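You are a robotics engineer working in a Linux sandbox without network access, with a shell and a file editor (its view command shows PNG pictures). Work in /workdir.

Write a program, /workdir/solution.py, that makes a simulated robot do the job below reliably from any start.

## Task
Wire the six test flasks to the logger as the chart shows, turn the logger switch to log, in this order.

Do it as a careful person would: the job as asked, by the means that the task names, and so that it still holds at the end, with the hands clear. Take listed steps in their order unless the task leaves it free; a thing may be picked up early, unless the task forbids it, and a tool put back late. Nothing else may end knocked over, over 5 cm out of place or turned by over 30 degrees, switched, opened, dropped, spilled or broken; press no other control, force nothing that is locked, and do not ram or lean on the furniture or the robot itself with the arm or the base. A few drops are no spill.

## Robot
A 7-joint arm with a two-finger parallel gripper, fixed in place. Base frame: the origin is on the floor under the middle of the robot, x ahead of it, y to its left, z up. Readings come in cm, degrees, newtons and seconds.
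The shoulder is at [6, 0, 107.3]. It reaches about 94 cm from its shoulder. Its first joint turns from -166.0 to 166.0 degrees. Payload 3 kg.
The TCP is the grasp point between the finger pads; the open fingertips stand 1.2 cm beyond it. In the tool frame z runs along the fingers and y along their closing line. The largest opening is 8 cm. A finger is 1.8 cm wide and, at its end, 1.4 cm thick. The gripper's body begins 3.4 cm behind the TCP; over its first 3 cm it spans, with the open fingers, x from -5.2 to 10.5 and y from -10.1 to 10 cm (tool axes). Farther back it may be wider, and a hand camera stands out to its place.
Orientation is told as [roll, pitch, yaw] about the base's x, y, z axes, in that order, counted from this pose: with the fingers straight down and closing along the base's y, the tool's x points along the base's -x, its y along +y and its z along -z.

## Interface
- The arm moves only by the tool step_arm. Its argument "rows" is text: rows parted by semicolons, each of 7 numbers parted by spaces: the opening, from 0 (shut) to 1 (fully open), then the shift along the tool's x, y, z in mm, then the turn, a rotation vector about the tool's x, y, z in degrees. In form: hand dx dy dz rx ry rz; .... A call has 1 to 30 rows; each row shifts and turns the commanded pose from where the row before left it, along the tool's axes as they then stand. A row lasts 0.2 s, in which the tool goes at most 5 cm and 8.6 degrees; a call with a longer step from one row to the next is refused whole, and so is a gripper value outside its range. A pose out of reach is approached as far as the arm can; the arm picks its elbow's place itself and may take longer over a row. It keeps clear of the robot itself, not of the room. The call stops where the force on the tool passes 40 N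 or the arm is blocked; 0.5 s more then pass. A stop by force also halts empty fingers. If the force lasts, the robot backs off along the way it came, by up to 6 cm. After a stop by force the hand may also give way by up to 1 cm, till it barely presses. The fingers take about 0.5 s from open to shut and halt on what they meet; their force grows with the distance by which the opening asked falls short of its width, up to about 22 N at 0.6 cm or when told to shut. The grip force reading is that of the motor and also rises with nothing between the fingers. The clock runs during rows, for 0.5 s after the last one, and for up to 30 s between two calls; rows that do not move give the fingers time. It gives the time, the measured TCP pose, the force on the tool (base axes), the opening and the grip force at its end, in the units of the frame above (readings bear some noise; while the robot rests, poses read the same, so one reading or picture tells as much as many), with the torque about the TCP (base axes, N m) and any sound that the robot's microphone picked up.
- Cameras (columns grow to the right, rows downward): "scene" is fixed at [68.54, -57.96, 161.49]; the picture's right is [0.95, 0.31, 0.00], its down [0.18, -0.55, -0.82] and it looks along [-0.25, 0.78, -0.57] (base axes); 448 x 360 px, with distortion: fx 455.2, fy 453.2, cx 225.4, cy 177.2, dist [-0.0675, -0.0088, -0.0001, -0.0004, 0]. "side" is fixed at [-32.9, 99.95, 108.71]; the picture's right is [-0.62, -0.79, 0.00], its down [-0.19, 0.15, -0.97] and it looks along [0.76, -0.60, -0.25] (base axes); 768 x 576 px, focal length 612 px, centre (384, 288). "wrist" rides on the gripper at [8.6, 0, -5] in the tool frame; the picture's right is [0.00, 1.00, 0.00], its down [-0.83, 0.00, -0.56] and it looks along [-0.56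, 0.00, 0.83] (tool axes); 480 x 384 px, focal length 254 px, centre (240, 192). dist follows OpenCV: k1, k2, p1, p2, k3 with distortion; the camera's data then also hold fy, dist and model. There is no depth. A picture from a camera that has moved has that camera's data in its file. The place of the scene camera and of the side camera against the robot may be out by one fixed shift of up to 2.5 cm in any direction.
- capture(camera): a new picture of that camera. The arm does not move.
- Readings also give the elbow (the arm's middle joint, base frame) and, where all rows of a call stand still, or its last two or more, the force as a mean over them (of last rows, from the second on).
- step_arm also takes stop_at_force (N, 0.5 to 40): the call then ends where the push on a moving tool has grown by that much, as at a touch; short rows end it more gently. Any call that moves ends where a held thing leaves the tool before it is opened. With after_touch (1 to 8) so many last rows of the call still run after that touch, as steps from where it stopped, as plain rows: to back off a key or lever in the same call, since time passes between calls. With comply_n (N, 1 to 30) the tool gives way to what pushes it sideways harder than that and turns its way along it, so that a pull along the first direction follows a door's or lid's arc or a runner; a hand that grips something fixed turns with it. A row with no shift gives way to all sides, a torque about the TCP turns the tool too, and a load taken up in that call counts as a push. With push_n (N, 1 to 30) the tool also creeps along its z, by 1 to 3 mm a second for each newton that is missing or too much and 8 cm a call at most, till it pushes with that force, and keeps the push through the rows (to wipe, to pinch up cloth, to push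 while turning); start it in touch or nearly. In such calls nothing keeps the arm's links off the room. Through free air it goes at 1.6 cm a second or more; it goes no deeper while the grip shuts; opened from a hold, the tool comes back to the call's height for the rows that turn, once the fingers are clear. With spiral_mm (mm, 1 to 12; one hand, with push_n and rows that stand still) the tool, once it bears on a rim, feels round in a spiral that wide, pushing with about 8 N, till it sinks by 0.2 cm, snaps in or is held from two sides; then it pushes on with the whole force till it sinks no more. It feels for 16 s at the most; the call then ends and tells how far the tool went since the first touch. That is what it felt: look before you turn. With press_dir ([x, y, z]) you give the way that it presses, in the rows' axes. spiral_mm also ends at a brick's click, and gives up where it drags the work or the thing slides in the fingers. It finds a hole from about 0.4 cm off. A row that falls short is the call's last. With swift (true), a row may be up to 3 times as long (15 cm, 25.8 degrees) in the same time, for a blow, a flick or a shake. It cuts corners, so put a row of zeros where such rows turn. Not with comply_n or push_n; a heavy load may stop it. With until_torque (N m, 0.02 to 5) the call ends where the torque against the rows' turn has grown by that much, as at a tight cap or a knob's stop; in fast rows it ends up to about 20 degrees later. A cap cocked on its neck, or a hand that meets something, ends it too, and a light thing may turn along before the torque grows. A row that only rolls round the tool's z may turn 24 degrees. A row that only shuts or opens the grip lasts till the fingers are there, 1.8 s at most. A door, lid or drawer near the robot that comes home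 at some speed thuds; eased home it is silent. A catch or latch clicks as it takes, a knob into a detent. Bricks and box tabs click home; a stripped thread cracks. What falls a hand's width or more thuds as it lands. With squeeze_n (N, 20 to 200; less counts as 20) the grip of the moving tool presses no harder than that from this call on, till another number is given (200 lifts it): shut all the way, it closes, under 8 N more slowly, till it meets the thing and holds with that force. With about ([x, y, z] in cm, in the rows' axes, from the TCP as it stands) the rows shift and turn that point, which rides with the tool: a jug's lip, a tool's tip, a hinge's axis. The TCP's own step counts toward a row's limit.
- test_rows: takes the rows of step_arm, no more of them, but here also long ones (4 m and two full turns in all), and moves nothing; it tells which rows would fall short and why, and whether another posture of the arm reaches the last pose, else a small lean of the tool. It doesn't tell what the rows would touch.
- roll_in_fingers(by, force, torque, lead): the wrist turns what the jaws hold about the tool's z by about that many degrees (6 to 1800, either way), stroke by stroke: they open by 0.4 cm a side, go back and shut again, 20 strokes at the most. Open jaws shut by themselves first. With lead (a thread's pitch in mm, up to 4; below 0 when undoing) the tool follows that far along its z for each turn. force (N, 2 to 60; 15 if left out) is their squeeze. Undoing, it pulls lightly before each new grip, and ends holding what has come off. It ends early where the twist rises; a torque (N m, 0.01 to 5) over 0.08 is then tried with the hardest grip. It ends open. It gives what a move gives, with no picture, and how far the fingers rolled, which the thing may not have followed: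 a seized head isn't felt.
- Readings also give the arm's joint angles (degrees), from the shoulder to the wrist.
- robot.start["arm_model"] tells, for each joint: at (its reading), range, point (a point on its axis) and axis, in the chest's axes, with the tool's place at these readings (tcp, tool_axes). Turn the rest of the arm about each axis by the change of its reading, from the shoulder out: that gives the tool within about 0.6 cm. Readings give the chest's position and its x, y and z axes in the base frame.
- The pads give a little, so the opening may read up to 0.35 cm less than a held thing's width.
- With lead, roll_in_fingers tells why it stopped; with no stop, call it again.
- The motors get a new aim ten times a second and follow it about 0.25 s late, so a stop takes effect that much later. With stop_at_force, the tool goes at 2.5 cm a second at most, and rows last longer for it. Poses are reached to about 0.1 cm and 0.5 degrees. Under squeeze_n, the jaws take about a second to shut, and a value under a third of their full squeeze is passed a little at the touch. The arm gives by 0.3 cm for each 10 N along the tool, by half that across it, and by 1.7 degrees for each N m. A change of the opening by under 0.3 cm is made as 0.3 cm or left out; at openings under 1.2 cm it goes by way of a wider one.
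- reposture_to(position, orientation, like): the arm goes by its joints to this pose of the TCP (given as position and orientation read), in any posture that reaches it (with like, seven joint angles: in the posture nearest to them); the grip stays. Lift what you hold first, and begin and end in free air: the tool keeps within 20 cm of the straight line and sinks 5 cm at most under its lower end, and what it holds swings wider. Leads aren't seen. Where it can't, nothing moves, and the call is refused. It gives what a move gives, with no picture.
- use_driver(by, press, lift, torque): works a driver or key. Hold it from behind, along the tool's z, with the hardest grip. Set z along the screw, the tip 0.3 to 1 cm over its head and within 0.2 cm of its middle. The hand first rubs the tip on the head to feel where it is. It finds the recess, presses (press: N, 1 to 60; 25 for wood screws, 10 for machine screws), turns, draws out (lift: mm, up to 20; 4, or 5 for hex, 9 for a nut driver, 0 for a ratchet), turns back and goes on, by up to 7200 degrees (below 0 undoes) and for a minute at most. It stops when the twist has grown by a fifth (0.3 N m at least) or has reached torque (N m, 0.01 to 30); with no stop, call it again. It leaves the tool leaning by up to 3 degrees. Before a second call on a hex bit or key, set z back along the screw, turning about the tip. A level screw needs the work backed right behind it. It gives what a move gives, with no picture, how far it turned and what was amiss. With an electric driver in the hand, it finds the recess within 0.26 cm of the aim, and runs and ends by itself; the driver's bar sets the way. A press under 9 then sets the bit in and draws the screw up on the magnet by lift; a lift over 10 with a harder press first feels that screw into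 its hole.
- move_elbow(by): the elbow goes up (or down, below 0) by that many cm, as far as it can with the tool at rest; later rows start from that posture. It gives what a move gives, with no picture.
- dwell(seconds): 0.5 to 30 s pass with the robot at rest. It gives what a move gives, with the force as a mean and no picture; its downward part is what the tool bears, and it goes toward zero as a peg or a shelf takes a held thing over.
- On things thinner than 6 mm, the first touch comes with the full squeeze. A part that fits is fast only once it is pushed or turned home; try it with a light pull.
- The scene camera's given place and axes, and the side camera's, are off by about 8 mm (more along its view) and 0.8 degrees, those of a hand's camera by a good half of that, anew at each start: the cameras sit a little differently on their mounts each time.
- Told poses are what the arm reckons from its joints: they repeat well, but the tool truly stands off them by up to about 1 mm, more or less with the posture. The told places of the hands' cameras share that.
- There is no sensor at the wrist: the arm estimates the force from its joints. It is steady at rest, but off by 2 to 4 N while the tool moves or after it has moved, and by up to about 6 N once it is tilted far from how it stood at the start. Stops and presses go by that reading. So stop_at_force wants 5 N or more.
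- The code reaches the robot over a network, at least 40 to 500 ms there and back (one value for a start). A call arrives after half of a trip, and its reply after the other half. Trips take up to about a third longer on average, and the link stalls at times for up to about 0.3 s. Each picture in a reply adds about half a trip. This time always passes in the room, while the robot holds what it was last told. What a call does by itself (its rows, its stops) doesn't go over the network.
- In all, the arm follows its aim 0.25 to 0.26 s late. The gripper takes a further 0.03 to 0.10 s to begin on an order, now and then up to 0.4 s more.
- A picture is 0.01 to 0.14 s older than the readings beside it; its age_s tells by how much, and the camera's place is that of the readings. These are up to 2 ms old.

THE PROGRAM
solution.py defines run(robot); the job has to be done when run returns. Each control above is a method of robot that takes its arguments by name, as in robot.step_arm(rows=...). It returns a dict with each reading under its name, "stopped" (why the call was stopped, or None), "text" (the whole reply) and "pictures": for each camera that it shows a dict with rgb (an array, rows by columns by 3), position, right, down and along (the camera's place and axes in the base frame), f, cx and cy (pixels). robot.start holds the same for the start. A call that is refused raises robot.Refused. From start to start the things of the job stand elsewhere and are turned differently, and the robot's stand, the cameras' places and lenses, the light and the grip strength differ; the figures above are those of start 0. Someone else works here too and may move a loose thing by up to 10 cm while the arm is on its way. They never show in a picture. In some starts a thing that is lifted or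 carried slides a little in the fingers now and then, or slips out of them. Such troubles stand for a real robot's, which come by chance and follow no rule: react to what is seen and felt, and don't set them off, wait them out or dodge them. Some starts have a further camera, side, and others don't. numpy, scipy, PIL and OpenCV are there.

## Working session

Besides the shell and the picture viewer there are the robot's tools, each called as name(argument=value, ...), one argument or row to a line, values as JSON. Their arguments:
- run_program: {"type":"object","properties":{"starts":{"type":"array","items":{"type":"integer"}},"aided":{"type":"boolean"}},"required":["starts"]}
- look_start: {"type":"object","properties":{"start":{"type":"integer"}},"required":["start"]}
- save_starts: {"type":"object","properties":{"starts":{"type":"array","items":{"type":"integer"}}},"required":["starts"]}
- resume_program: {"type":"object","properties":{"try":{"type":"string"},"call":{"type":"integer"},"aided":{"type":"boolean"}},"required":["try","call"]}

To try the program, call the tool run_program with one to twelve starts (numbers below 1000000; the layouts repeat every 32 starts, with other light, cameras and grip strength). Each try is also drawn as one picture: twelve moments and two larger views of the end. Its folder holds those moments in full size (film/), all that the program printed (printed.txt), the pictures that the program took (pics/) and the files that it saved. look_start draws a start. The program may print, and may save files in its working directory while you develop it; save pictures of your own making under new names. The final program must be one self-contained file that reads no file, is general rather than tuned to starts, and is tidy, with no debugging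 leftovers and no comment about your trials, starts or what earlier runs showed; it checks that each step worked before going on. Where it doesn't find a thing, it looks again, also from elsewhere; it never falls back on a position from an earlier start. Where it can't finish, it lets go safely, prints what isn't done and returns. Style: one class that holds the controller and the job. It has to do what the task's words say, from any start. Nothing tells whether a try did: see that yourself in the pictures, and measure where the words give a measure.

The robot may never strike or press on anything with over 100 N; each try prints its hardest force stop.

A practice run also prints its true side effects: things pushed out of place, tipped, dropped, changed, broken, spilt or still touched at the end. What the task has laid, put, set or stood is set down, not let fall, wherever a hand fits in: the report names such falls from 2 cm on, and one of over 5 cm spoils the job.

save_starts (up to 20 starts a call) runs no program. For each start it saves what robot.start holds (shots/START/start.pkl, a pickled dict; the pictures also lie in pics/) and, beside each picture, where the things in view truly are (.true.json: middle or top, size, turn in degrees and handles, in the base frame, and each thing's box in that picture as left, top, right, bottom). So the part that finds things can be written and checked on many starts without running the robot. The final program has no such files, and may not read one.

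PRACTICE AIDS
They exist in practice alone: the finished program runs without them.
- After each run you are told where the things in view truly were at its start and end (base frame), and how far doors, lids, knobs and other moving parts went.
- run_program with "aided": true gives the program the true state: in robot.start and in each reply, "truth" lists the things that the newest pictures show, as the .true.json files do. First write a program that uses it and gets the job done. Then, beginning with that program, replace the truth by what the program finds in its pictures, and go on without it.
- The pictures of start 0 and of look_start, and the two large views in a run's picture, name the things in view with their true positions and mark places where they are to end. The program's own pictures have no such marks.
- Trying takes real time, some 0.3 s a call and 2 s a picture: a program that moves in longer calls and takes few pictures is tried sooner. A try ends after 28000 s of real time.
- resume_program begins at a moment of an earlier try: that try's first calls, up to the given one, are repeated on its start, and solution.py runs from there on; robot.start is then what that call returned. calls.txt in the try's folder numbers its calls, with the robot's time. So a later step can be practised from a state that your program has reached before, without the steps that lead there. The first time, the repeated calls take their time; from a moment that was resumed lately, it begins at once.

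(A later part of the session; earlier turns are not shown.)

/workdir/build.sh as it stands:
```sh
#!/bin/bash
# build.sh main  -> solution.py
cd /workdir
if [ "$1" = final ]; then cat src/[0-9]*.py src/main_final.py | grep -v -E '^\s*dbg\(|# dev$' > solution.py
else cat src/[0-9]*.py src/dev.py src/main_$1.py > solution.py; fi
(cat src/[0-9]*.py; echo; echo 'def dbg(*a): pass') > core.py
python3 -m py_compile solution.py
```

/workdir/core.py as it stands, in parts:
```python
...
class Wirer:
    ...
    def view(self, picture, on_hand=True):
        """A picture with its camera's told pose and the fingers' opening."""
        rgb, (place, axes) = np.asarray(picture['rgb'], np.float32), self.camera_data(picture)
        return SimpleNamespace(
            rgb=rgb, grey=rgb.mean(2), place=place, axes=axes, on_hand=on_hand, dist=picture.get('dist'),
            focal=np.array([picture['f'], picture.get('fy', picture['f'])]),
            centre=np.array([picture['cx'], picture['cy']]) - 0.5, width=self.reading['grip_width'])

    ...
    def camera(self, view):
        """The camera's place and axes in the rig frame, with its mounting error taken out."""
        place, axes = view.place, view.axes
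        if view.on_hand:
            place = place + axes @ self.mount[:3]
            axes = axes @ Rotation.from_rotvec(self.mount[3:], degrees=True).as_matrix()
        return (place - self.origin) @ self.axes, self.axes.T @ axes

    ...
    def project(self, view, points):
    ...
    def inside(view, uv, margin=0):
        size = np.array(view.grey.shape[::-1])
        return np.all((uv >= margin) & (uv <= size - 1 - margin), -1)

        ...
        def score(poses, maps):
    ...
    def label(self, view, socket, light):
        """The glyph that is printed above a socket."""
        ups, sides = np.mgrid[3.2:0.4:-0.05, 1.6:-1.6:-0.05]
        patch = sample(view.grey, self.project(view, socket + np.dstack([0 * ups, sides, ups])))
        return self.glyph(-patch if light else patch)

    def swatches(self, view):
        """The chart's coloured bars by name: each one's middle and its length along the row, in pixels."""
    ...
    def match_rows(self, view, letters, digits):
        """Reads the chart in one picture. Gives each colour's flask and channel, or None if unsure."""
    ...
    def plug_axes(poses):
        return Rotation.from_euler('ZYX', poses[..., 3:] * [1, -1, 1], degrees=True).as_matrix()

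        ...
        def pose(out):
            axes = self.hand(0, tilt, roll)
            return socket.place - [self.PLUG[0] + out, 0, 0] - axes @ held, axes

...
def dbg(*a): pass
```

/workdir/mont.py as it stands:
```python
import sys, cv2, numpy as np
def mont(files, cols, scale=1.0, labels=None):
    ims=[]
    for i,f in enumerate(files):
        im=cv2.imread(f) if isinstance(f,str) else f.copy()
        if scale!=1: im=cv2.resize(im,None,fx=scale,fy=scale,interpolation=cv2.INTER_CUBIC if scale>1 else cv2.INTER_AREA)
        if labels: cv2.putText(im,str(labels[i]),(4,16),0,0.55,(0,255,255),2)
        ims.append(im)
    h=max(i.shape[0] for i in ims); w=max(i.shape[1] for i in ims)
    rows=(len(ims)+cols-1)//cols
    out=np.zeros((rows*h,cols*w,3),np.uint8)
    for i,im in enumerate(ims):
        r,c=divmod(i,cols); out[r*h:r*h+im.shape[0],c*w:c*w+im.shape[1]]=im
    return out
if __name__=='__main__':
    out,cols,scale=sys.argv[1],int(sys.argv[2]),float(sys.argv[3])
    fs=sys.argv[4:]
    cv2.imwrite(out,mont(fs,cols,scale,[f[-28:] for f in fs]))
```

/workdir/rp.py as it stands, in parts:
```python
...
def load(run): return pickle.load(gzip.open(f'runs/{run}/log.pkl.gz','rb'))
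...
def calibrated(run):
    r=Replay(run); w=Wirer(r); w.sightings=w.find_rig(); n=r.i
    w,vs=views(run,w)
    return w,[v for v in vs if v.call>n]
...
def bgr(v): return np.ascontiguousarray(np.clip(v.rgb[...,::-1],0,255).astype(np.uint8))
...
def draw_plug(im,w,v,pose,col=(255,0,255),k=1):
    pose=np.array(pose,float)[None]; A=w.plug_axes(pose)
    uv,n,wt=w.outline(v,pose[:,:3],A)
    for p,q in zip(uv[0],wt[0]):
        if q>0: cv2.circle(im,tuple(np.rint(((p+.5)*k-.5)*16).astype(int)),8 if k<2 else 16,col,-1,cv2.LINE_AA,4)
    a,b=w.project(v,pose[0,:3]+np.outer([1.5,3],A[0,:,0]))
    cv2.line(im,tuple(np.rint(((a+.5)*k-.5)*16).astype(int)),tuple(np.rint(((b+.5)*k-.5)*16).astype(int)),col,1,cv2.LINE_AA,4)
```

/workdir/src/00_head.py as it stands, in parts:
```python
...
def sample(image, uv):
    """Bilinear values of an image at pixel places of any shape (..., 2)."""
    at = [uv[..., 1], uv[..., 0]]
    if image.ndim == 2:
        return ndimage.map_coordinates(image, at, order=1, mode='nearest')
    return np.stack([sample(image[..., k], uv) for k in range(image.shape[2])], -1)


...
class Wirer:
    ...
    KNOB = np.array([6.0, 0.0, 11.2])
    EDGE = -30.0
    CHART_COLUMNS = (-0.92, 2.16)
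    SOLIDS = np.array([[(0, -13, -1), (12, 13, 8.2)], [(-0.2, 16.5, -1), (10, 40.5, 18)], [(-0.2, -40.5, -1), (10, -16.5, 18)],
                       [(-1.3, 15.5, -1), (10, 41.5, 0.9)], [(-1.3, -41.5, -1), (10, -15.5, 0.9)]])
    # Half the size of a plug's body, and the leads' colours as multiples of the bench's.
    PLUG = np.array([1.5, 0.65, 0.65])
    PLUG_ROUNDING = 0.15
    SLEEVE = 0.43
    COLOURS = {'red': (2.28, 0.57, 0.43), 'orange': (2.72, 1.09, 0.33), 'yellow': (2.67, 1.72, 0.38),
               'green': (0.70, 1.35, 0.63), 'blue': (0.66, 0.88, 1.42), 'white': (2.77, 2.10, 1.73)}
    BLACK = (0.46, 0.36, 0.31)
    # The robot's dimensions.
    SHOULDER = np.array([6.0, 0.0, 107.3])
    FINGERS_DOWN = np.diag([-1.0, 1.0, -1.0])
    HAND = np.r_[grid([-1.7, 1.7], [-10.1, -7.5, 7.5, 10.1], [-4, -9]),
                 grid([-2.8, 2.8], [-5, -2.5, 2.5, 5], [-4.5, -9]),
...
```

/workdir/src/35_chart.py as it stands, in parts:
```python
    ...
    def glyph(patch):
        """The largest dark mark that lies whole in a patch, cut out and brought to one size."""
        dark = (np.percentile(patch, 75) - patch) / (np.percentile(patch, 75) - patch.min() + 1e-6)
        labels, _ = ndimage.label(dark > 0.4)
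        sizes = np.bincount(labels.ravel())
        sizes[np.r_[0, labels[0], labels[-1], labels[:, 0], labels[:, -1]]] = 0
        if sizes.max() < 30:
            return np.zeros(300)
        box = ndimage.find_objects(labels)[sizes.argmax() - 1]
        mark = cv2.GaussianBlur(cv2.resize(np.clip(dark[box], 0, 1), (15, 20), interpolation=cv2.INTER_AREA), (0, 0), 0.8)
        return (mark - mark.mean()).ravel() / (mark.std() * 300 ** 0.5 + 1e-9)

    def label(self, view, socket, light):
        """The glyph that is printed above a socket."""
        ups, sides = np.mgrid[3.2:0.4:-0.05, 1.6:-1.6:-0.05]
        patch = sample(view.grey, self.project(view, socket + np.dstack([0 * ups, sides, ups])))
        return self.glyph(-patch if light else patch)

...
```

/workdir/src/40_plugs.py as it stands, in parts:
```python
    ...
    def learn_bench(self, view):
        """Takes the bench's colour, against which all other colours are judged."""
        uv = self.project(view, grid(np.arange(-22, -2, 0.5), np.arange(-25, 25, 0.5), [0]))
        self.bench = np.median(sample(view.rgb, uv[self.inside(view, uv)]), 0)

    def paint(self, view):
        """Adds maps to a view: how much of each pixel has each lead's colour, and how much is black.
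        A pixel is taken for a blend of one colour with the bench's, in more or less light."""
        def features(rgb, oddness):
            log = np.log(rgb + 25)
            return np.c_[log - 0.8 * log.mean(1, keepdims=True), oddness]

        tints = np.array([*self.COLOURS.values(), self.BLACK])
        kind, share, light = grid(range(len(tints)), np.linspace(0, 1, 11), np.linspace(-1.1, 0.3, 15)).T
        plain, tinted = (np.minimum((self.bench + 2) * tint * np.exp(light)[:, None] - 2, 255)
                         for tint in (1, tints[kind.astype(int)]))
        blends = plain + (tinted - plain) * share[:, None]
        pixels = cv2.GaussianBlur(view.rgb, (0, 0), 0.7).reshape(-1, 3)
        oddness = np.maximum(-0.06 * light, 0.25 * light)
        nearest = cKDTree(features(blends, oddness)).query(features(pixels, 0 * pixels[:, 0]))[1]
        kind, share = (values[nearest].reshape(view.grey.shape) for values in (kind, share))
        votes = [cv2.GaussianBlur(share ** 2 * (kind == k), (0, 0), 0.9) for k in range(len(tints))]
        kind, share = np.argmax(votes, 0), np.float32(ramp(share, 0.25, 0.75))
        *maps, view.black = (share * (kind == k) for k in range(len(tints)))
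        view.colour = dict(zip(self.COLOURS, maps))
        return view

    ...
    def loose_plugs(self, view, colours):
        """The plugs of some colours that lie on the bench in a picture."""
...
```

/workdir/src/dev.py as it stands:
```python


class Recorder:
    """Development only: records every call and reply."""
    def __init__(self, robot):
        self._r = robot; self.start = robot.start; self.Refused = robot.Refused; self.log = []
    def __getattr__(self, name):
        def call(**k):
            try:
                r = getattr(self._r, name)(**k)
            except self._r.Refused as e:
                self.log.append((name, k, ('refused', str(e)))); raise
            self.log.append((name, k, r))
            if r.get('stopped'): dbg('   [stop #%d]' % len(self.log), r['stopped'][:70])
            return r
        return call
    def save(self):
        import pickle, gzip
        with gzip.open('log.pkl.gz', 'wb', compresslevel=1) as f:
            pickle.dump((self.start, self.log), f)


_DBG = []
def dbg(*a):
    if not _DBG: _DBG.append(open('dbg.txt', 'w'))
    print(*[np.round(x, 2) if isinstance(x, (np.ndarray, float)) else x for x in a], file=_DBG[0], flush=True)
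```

View /workdir/v/a.png

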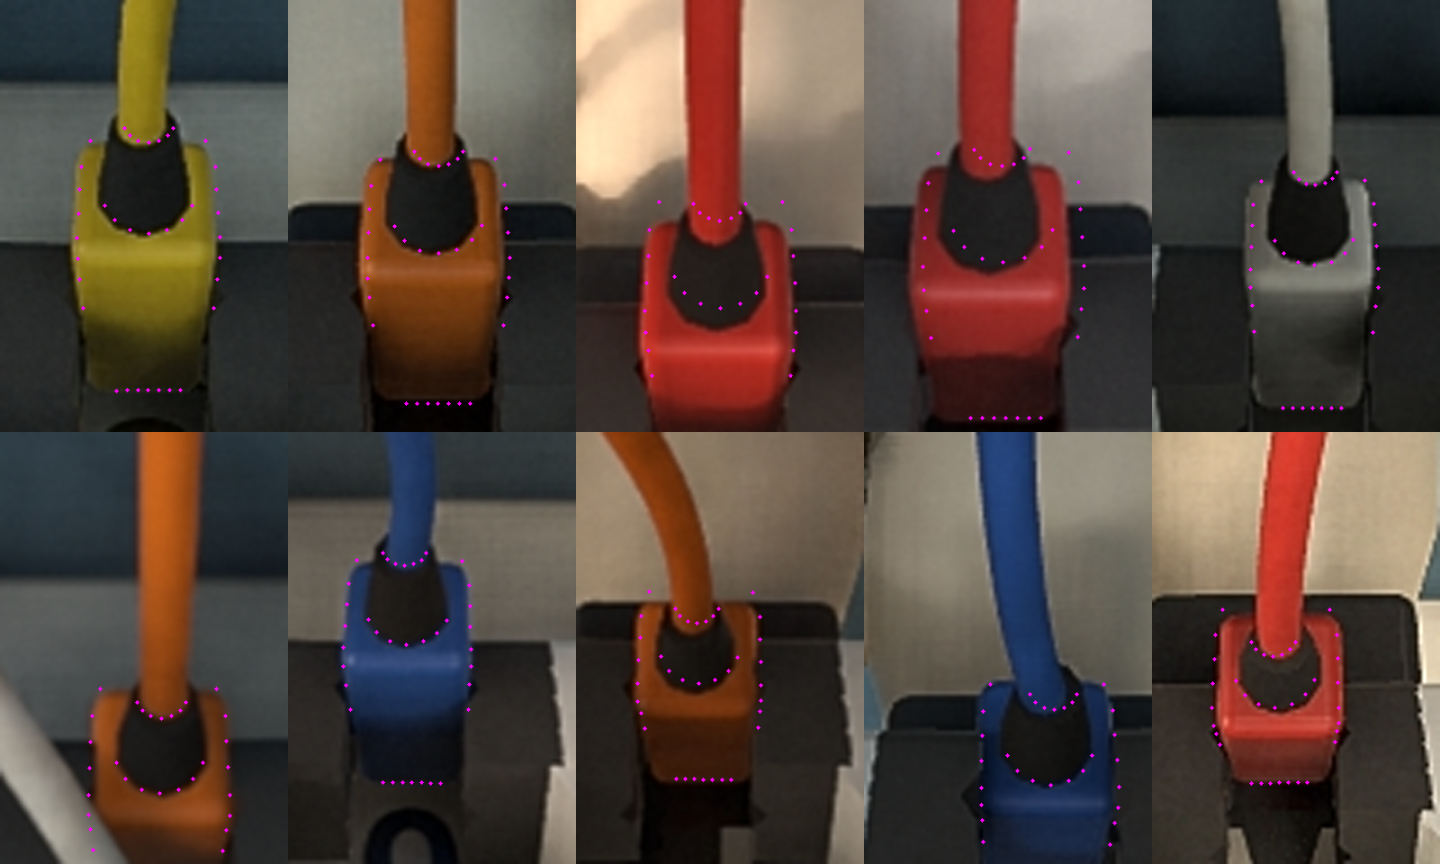

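```bash
cd /workdir && cat > src/45_held.py <<'EOF'

    def held_edges(self, view, poses):
        """Pixel places and normals of the edges of a plug that is seen from behind and above: the two ends
        of its sleeve (the first twelve, with normals out of the black), the front of its top, its flanks
        and its lower rear corners."""
        long, wide, high = self.PLUG - self.PLUG_ROUNDING
        arcs = [(x, radius * np.sin(a), radius * np.cos(a), 0, sense * np.cos(a), -sense * np.sin(a), 0)
                for (x, radius), sense in zip(self.SLEEVE, (1, -1)) for a in np.linspace(-1.1, 1.1, 6)]
        edges = [(long, y, high + self.FRONT, 0, 1, 0, 1) for y in np.linspace(-0.35, 0.35, 5)]
        for side in (-1, 1):
            edges += [(x, side * wide, high, -side, 0, 0, 1) for x in (-1.2, -0.8, -0.2)]
            edges += [(-long, side * wide, z, 0, 0, -side, 1) for z in (-0.35, -0.1, 0.15, 0.4)]
            edges += [(-long, side * wide, -high, 0, -1, -side * 0.6, 1)]
        points, axes = np.array(arcs + edges), self.plug_axes(poses).transpose(0, 2, 1)
        places = poses[:, None, :3] + points[:, :3] @ axes
        uv = self.project(view, places)
        along = self.project(view, places + 0.05 * points[:, 3:6] @ axes) - uv
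        normals = along[..., ::-1] * [-1, 1] / np.linalg.norm(along, axis=2, keepdims=True)
        place, camera_axes = self.camera(view)
        scale = view.focal[0] / ((places - place) @ camera_axes[:, 2])
        return uv + normals * (self.PLUG_ROUNDING * points[:, 6] * scale)[..., None], normals

    def fit_held(self, view, pose):
        """The pose of the plug between the fingers, sought near the one it is believed to have, and a score."""
        def contrast(poses, reach):
            uv, normals = self.held_edges(view, poses)
            step = sample(image, uv + reach * normals) - sample(image, uv - reach * normals)
            strength = np.c_[step[:, :12].max(2).clip(0), np.linalg.norm(step[:, 12:], axis=2) / 1.5]
            return (strength / (strength + 0.25)).mean(1) - self.PRIOR * np.linalg.norm((poses - pose) / spread, axis=1)

        image = cv2.GaussianBlur(view.rgb + 15, (0, 0), 0.6) ** 0.5 / 6
        spread = np.array([0.5, 0.1, 0.3, 0.5, 10, 1])
        random, poses = np.random.default_rng(0), np.array([pose], float)
        for shrink, count, reach in ((2, 6000, 2.5), (0.5, 2400, 1.8), (0.25, 1200, 1.2), (0.1, 400, 1), (0.04, 300, 1)):
            tried = poses[random.integers(len(poses), size=count)]
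            poses = np.vstack([poses, tried + random.uniform(-1, 1, tried.shape) * spread * shrink * [1, 1, 1, 0, 1, 0]])
            scores = contrast(poses, reach)
            poses = poses[np.argsort(-scores)[:count // 80]]
        return poses[0], scores.max()
EOF
sed -i 's/    SLEEVE = 0.43/    SLEEVE = ((-1.5, 0.43), (-2.6, 0.22))\n    FRONT = 0.07\n    PRIOR = 0.01/' src/00_head.py && ./build.sh job && cat > t14.py <<'EOF'
from rp import *
import pickle,sys
from multiprocessing import Pool
S=pickle.load(open('S.pkl','rb')); H=pickle.load(open('H.pkl','rb'))
def f(a):
    which,i,par=a; run,w,v,col,b=(S,H)[which][i]
    for k,x in par.items(): setattr(w,k,x)
    p,s=w.fit_held(v,b); d=p-b
    return np.r_[d[[0,1,2,4]],d[2]+3*np.sin(np.radians(d[4])),s]
if __name__=='__main__':
  with Pool(4) as P:
    for par in eval(sys.argv[1]):
        print(par)
        for which in (0,1):
            D=(S,H)[which]; R=np.array(P.map(f,[(which,i,par) for i in range(len(D))]))
            m=np.median(R,0); print('  med',m.round(2),'mad',(1.48*np.median(abs(R-m),0)).round(2),'out',int((abs(R[:,3]-m[3])>4).sum()))
            if len(sys.argv)>2: print('   ',' | '.join('%s:%d %s %.1f %.2f %.0f %.2f'%(D[i][0][9:],D[i][2].call,D[i][3][:2],*R[i,[0,2,3,5]]) for i in np.flatnonzero(abs(R[:,3]-m[3])>4)))
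EOF
nproc; time python3 t14.py "[{}]" v
```

```text
2
{}
  med [ 0.04 -0.02  0.01 -0.1  -0.    0.6 ] mad [0.11 0.05 0.06 0.58 0.07 0.06] out 11
    0:60 re 0.1 0.14 5 0.60 | 13:30 re 0.0 0.14 5 0.57 | 13:45 gr 0.1 0.11 6 0.50 | 18:96 gr 0.0 0.17 5 0.50 | 2:45 gr 0.1 0.12 6 0.54 | 2:110 re 0.1 0.12 6 0.59 | 23:30 gr 0.2 0.04 4 0.51 | 29:99 gr 0.1 0.07 5 0.62 | 29:134 ye 0.2 0.05 6 0.66 | 6:30 gr -0.1 0.18 4 0.58 | 6:60 or 0.1 0.07 6 0.61
  med [-0.   -0.    0.01  0.73  0.05  0.62] mad [0.14 0.01 0.07 1.42 0.11 0.06] out 24
    0:87 or -0.0 -0.25 -9 0.60 | 13:62 wh -0.0 0.05 15 0.61 | 18:42 gr 0.2 0.28 7 0.52 | 18:47 gr 0.3 0.24 17 0.51 | 18:52 gr 0.1 0.21 26 0.49 | 18:93 gr -0.2 0.08 -4 0.54 | 18:168 ye 0.2 0.05 5 0.63 | 2:92 wh -0.2 0.09 19 0.61 | 23:97 or 0.9 -0.41 8 0.29 | 29:73 wh -0.0 -0.01 25 0.63 | 29:78 wh 0.1 -0.29 24 0.50 | 29:111 wh -0.3 -0.00 5 0.72 | 29:116 wh -0.3 0.00 19 0.68 | 30:32 or -0.1 0.01 16 0.62 | 30:67 wh 0.2 0.02 -17 0.66 | 30:72 wh 0.0 0.28 13 0.59 | 30:95 wh -0.2 0.04 18 0.59 | 30:123 wh -0.1 -0.01 18 0.61 | 30:158 gr -0.3 -0.06 27 0.52 | 30:163 gr 0.3 -0.20 22 0.37 | 30:186 gr 0.1 0.08 19 0.54 | 30:206 ye 0.5 0.06 20 0.53 | 7:97 gr -0.2 0.19 -6 0.56 | 7:102 gr -0.1 0.15 -5 0.60
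real	0m45.232s
user	1m18.949s
sys	0m6.555s
```

```bash
cd /workdir && cat > t15.py <<'EOF'
from rp import *
import pickle,sys
D=pickle.load(open(sys.argv[1]+'.pkl','rb')); ims=[];labs=[]
for run,w,v,col,b in D:
    if '%s:%d'%(run[9:],v.call) not in sys.argv[2:]: continue
    p,s=w.fit_held(v,b); k=3; x0,y0=195,205
    im=cv2.resize(bgr(v)[y0:y0+130,x0:x0+90],None,fx=k,fy=k,interpolation=cv2.INTER_CUBIC)
    im=np.clip(im*1.5,0,255).astype(np.uint8)
    for q,c in ((b,(0,255,255)),(p,(255,0,255))):
        for u in w.held_edges(v,q[None])[0][0]: cv2.circle(im,tuple(np.rint((u-[x0,y0]+.5)*k).astype(int)),1,c,-1)
    ims.append(im); labs.append('%s:%d %s'%(run[9:],v.call,np.round((p-b)[[2,4]],1)))
cv2.imwrite('v/a.png',mont(ims,5,1,labs))
EOF
python3 t15.py S 0:60 13:30 13:45 2:45 6:60
```

```text
(no output)
```

View /workdir/v/a.png

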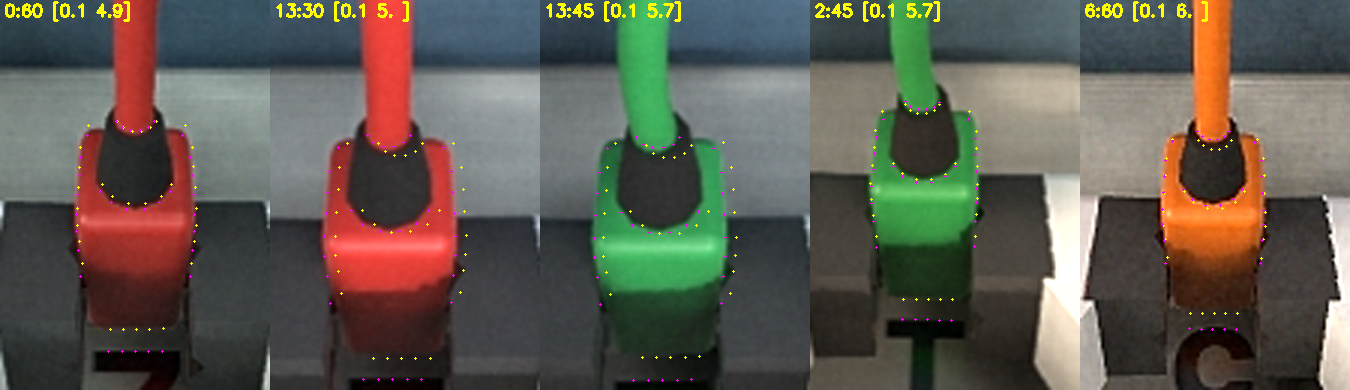

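```bash
cd /workdir && python3 - <<'EOF'
p='src/45_held.py'; s=open(p).read()
s=s.replace('''            return (strength / (strength + 0.25)).mean(1) - self.PRIOR''','''            strength[:, 12:17] *= reach <= self.FR
            return (strength / (strength + self.SAT)).mean(1) - self.PRIOR''')
open(p,'w').write(s)
EOF
sed -i 's/    PRIOR = 0.01/    PRIOR = 0.01\n    FR = 1\n    SAT = 0.25/' src/00_head.py; ./build.sh job; sed -i 's/Pool(4)/Pool(2)/' t14.py; python3 t14.py "[{'FR':0,'SAT':.25},{'FR':1,'SAT':.25},{'FR':0,'SAT':1},{'FR':1,'SAT':1},{'FR':1.2,'SAT':.5}]"
```

```text
{'FR': 0, 'SAT': 0.25}
  med [ 0.05 -0.02  0.02  0.63  0.04  0.53] mad [0.1  0.04 0.06 1.   0.08 0.05] out 0
  med [-0.   -0.    0.02  1.14  0.08  0.53] mad [0.14 0.02 0.07 1.45 0.12 0.06] out 24
{'FR': 1, 'SAT': 0.25}
  med [ 0.05 -0.02 -0.01 -0.13 -0.01  0.6 ] mad [0.09 0.05 0.06 0.6  0.05 0.07] out 1
  med [-0.01 -0.    0.01  0.81  0.05  0.62] mad [0.14 0.02 0.07 1.46 0.11 0.06] out 23
{'FR': 0, 'SAT': 1}
  med [ 0.03 -0.02  0.01  0.33  0.02  0.26] mad [0.11 0.04 0.06 1.09 0.08 0.06] out 1
  med [-0.03 -0.01  0.02  1.14  0.07  0.27] mad [0.15 0.01 0.08 1.69 0.12 0.06] out 23
{'FR': 1, 'SAT': 1}
  med [ 0.04 -0.02 -0.   -0.19 -0.01  0.29] mad [0.09 0.04 0.06 0.58 0.06 0.06] out 0
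  med [-0.02 -0.    0.02  0.7   0.06  0.31] mad [0.15 0.01 0.07 1.51 0.11 0.06] out 22
{'FR': 1.2, 'SAT': 0.5}
  med [ 0.03 -0.02  0.   -0.15 -0.01  0.44] mad [0.1  0.04 0.07 0.57 0.06 0.07] out 5
  med [-0.02 -0.    0.02  0.83  0.06  0.46] mad [0.15 0.01 0.07 1.57 0.1  0.06] out 24
```

```bash
cd /workdir && python3 - <<'EOF'
p='src/45_held.py'; s=open(p).read()
s=s.replace("reach <= self.FR","reach <= 1").replace("self.SAT","1").replace("self.PRIOR","0.01").replace("self.FRONT","0.07")
s=s.replace('''and a score."""''','''and a score.
        The front edge is easily confused with shadows and print, so it counts only in the last fine steps."""''')
open(p,'w').write(s)
p='src/00_head.py'; s=open(p).read()
s=s.replace("    FRONT = 0.07\n    PRIOR = 0.01\n    FR = 1\n    SAT = 0.25\n","")
open(p,'w').write(s)
EOF
./build.sh job
cat > t11.py <<'EOF'
from rp import *
import sys
ims=[]
for run in sys.argv[1:]:
    w,vs=calibrated(run); P=[]; og=w.glyph
    def g(p):
        r=og(p); P.append(cv2.resize(cv2.normalize(p,None,0,255,cv2.NORM_MINMAX).astype(np.uint8),(40,40))); return r
    w.glyph=g
    L=[w.label(vs[k//3],f,True) for k,f in enumerate(w.FLASKS)]
    Dg=[w.label(w.sightings[1][0],c,False) for c in w.CHANNELS]
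    print(run,list(w.swatches(vs[2])),w.match_rows(vs[2],L,Dg) is not None)
    ims.append(cv2.cvtColor(np.hstack((P+[P[0]*0]*24)[:24]),cv2.COLOR_GRAY2BGR))
    ims.append(np.hstack([cv2.resize(bgr(v),(320,256)) for v in (vs[0],vs[2],vs[3])]))
cv2.imwrite('v/a.png',np.vstack(ims))
EOF
python3 t11.py 011_start29
```

```text
011_start29 ['red', 'orange', 'yellow', 'green', 'blue'] False
```

View /workdir/v/a.png

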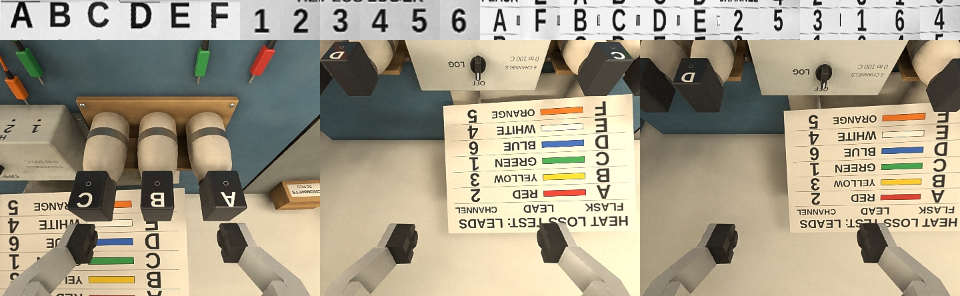

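```bash
cd /workdir && cat > t16.py <<'EOF'
from rp import *
import glob
ims=[]
for d in sorted(glob.glob('runs/011_start*')):
    run=d[5:]; w,vs=calibrated(run); P=[]; G=[]; og=w.glyph
    def g(p):
        r=og(p); G.append(r); P.append(cv2.resize(cv2.normalize(p,None,0,255,cv2.NORM_MINMAX).astype(np.uint8),(40,40))); return r
    w.glyph=g
    L=[w.label(vs[k//3],f,True) for k,f in enumerate(w.FLASKS)]
    Dg=[w.label(w.sightings[1][0],c,False) for c in w.CHANNELS]
    w.match_rows(vs[2],L,Dg); G=np.array(G)
    print(run,(G[12:18]@G[:6].T).max(0).round(2),(G[18:24]@G[6:12].T).max(0).round(2), w.mount.round(2), w.origin[2].round(2))
    ims.append(np.hstack(P[:12]))
cv2.imwrite('v/a.png',np.vstack(ims))
EOF
python3 t16.py
```

```text
011_start0 [0.97 0.97 0.98 0.   0.93 0.98] [0.98 0.98 0.98 0.99 0.97 0.96] [-0.05  0.55  0.55  0.93  0.09  0.01] 72.98
011_start12 [0.97 0.97 0.97 0.93 0.95 0.98] [0.97 0.98 0.95 0.98 0.99 0.97] [-0.   -0.24  0.8   0.34  0.04 -0.31] 72.83
011_start13 [0.96 0.94 0.97 0.95 0.95 0.98] [0.99 0.96 0.94 0.97 0.98 0.96] [0.21 0.36 1.38 0.07 0.21 0.22] 72.84
011_start16 [0.99 0.97 0.93 0.99 0.96 0.96] [0.94 0.99 0.98 0.97 0.95 0.99] [-0.13  0.13  0.02  0.49 -0.14  0.19] 72.96
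011_start18 [0.95 0.96 0.95 0.89 0.92 0.97] [0.98 0.98 0.97 0.99 0.97 0.92] [-0.05 -0.15  0.99  0.28  0.15  0.09] 72.85
011_start2 [0.   0.92 0.93 0.94 0.94 0.96] [0.96 0.99 0.93 0.97 0.95 0.95] [ 0.41  0.35 -0.5   0.36 -0.61 -0.15] 72.86
011_start23 [0.99 0.97 0.96 0.99 0.97 0.98] [0.98 0.99 0.98 0.98 0.93 0.96] [-0.26 -0.02  1.15 -0.1  -0.04 -0.21] 73.05
011_start29 [0.   0.97 0.97 0.11 0.98 0.99] [0.99 0.97 0.99 0.99 0.96 0.98] [ 0.1  -0.06 -1.62  0.54  0.33  0.01] 72.93
011_start30 [0.97 0.88 0.93 0.93 0.92 0.97] [0.93 0.99 0.99 0.93 0.95 0.92] [-0.27  0.32 -0.05  0.38  0.03 -0.11] 72.83
011_start6 [0.99 0.91 0.97 0.99 0.97 0.91] [0.98 0.96 0.95 0.99 0.96 0.98] [-0.11 -0.07 -1.09  0.33 -0.08 -0.25] 72.96
```

View /workdir/v/a.png

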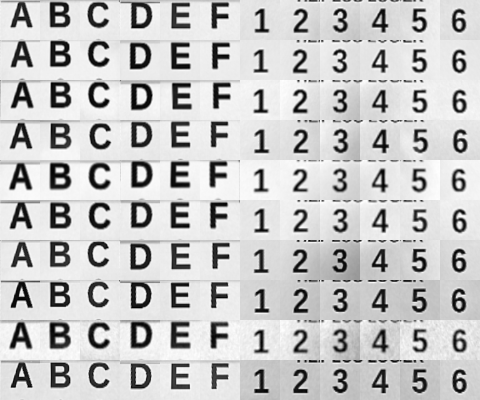

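```bash
cd /workdir && python3 - <<'EOF'
p='src/35_chart.py'; s=open(p).read()
old=s[s.index("        dark = (np.percentile(patch, 75)"):s.index("    def label(")]
new='''        dark = np.percentile(patch, 70, axis=1, keepdims=True) - patch
        dark = np.clip(dark / (dark.max() + 1e-6), 0, 1)
        for level in (0.4, 0.55, 0.7):
            labels, _ = ndimage.label(dark > level)
            sizes = np.bincount(labels.ravel())
            sizes[np.r_[0, labels[0], labels[-1], labels[:, 0], labels[:, -1]]] = 0
            if sizes.max() > 80:
                box = ndimage.find_objects(labels)[sizes.argmax() - 1]
                mark = cv2.GaussianBlur(cv2.resize(dark[box], (15, 20), interpolation=cv2.INTER_AREA), (0, 0), 0.8)
                return (mark - mark.mean()).ravel() / (mark.std() * 300 ** 0.5 + 1e-9)
        return np.zeros(300)

'''
s=s.replace(old,new); open(p,'w').write(s)
EOF
./build.sh job; python3 t16.py | cut -c1-76
```

```text
011_start0 [0.98 0.97 0.98 0.97 0.92 0.95] [0.98 0.98 0.97 0.99 0.97 0.98] [
011_start12 [0.97 0.97 0.95 0.93 0.95 0.98] [0.97 0.97 0.98 0.97 0.99 0.98] 
011_start13 [0.97 0.94 0.96 0.9  0.95 0.97] [0.99 0.96 0.94 0.94 0.98 0.96] 
011_start16 [0.99 0.95 0.93 0.99 0.96 0.96] [0.98 0.99 0.98 0.98 0.95 0.99] 
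011_start18 [0.95 0.96 0.94 0.9  0.92 0.97] [0.97 0.98 0.97 0.98 0.98 0.96] 
011_start2 [0.96 0.92 0.93 0.94 0.95 0.96] [0.98 0.99 0.92 0.98 0.95 0.89] [
011_start23 [0.99 0.97 0.96 0.99 0.97 0.98] [0.99 0.99 0.98 0.98 0.91 0.97] 
011_start29 [0.99 0.97 0.99 0.98 0.98 0.99] [0.99 0.97 0.99 0.99 0.97 0.98] 
011_start30 [0.98 0.89 0.93 0.93 0.92 0.97] [0.98 0.99 0.99 0.96 0.93 0.94] 
011_start6 [0.98 0.91 0.97 0.98 0.97 0.92] [0.98 0.96 0.95 0.99 0.96 0.98] [
```

```bash
cd /workdir && cat > src/47_cables.py <<'EOF'

    def trace(self, view, colour, start, heading, length=30):
        """Follows a cable over the bench from a point, also where it passes under other leads. Gives
        points 0.5 cm apart."""
        own = cv2.GaussianBlur(view.colour[colour], (0, 0), 1.0)
        bends = np.array([-26, -15, -6, 0, 6, 15, 26])
        paths, headings, gains = np.r_[start[:2], self.CABLE][None, None], np.array([heading], float), np.zeros((1, 1))
        for _ in range(2 * length):
            parents = np.repeat(np.arange(len(paths)), len(bends))
            bend = np.tile(bends, len(paths))
            headings = headings[parents] + bend
            points = paths[parents, -1] + 0.5 * np.c_[np.cos(np.radians(headings)), np.sin(np.radians(headings)), 0 * bend]
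            uv = self.project(view, points)
            support = np.maximum(sample(own, uv), 0.25 * sample(view.leads, uv)) * self.inside(view, uv)
            total = gains[parents, -1] + support - 0.3 - (bend / 55) ** 2
            order = np.argsort(-total)
            distinct = np.unique(np.rint(np.c_[points[:, :2] / 0.15, headings / 12][order]), axis=0, return_index=True)[1]
            kept = order[np.sort(distinct)[:120]]
            paths = np.hstack([paths[parents[kept]], points[kept, None]])
            headings, gains = headings[kept], np.c_[gains[parents[kept]], total[kept]]
        return paths[0, :gains[0].argmax() + 1]
EOF
python3 - <<'EOF'
p='/workdir/src/40_plugs.py'; s=open(p).read()
s=s.replace("        view.colour = dict(zip(self.COLOURS, maps))\n","        view.colour, view.leads = dict(zip(self.COLOURS, maps)), sum(maps)\n")
open(p,'w').write(s)
p='/workdir/src/00_head.py'; s=open(p).read()
s=s.replace("    SLEEVE = ","    CABLE = 0.22\n    SLEEVE = ")
open(p,'w').write(s)
EOF
./build.sh job; cat > t17.py <<'EOF'
from rp import *
import sys,time
def state(run):
    """survey views with the sockets' state"""
    w,vs=calibrated(run); V={v.call:v for v in vs}; out={}
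    CH={'red':(0,1),'yellow':(1,2),'green':(2,0),'blue':(3,5),'white':(4,3),'orange':(5,4)}
    w.sockets=[SimpleNamespace(colour=c,name=n,place=p,filled=False,tries=0) for c,(f,k) in CH.items() for n,p in ((f'channel {k+1}',w.CHANNELS[k]),(f'flask {"ABCDEF"[f]}',w.FLASKS[f]))]
    done=set()
    for l in open(f'runs/{run}/dbg.txt'):
        if l.startswith('--'): cur=' '.join(l.split()[2:4])
        if l.rstrip().endswith('snap'): done.add(cur)
        if l.startswith('survey'):
            c=int(l.split()[1]); out[c]=(V[c],set(done))
            if w.bench is None: w.learn_bench(V[c])
    return w,out
def at(w,out,c):
    c=min(k for k in out if k>=c); v,done=out[c]
    for s in w.sockets: s.filled=s.name in done
    return w.paint(v)
if __name__=='__main__':
    ims=[];labs=[]
    for a in sys.argv[1:]:
        run,calls=a.split(':'); w,out=state(run)
        for c in calls.split(','):
            v=at(w,out,int(c)); im=bgr(v)
            wanted={s.colour for s in w.sockets if not s.filled}
            for p in w.loose_plugs(v,[k for k in w.COLOURS if k in wanted]):
                draw_plug(im,w,v,p.pose); t=time.time()
                path=w.trace(v,p.colour,p.pose[:3]-2.6*w.plug_axes(p.pose)[:,0],p.pose[3]+180); t=time.time()-t
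                for u in w.project(v,path)[::2]: cv2.circle(im,tuple(np.rint(u).astype(int)),1,(255,0,255),-1)
            ims.append(im[:300]); labs.append(run.split('start')[1]+':%d'%v.call)
    print(t); cv2.imwrite('v/a.png',mont(ims,3,1,labs))
EOF
grep -E '^(survey|--)' runs/011_start16/dbg.txt | sed -n 13,18p | cut -c1-100; python3 t17.py 011_start16:108,124 011_start29:1,135 011_start18:49 011_start23:100 011_start13:160 011_start0:120 011_start30:150
```

```text
survey 109 re(-14.1,42.6,5)0.79 ye(-2.9,41.5,33)0.69 gr(-9.9,31.1,10)0.83
-- green flask C try 1 {'tilt': 12.0, 'along': -0.5, 'aside': 0.0, 'opening': 2.4, 'cost': 0.0}
survey 124 re(-14.1,42.6,7)0.78 ye(-3.8,19.9,178)0.60
-- red flask A try 1 {'tilt': 12.0, 'along': -0.5, 'aside': 0.0, 'opening': 2.4, 'cost': 0.0}
survey 139 ye(-3.8,19.9,-175)0.62
-- yellow flask B try 1 {'tilt': 12.0, 'along': -0.1, 'aside': 0.0, 'opening': 2.4, 'cost': 6.15}
0.06776857376098633
```

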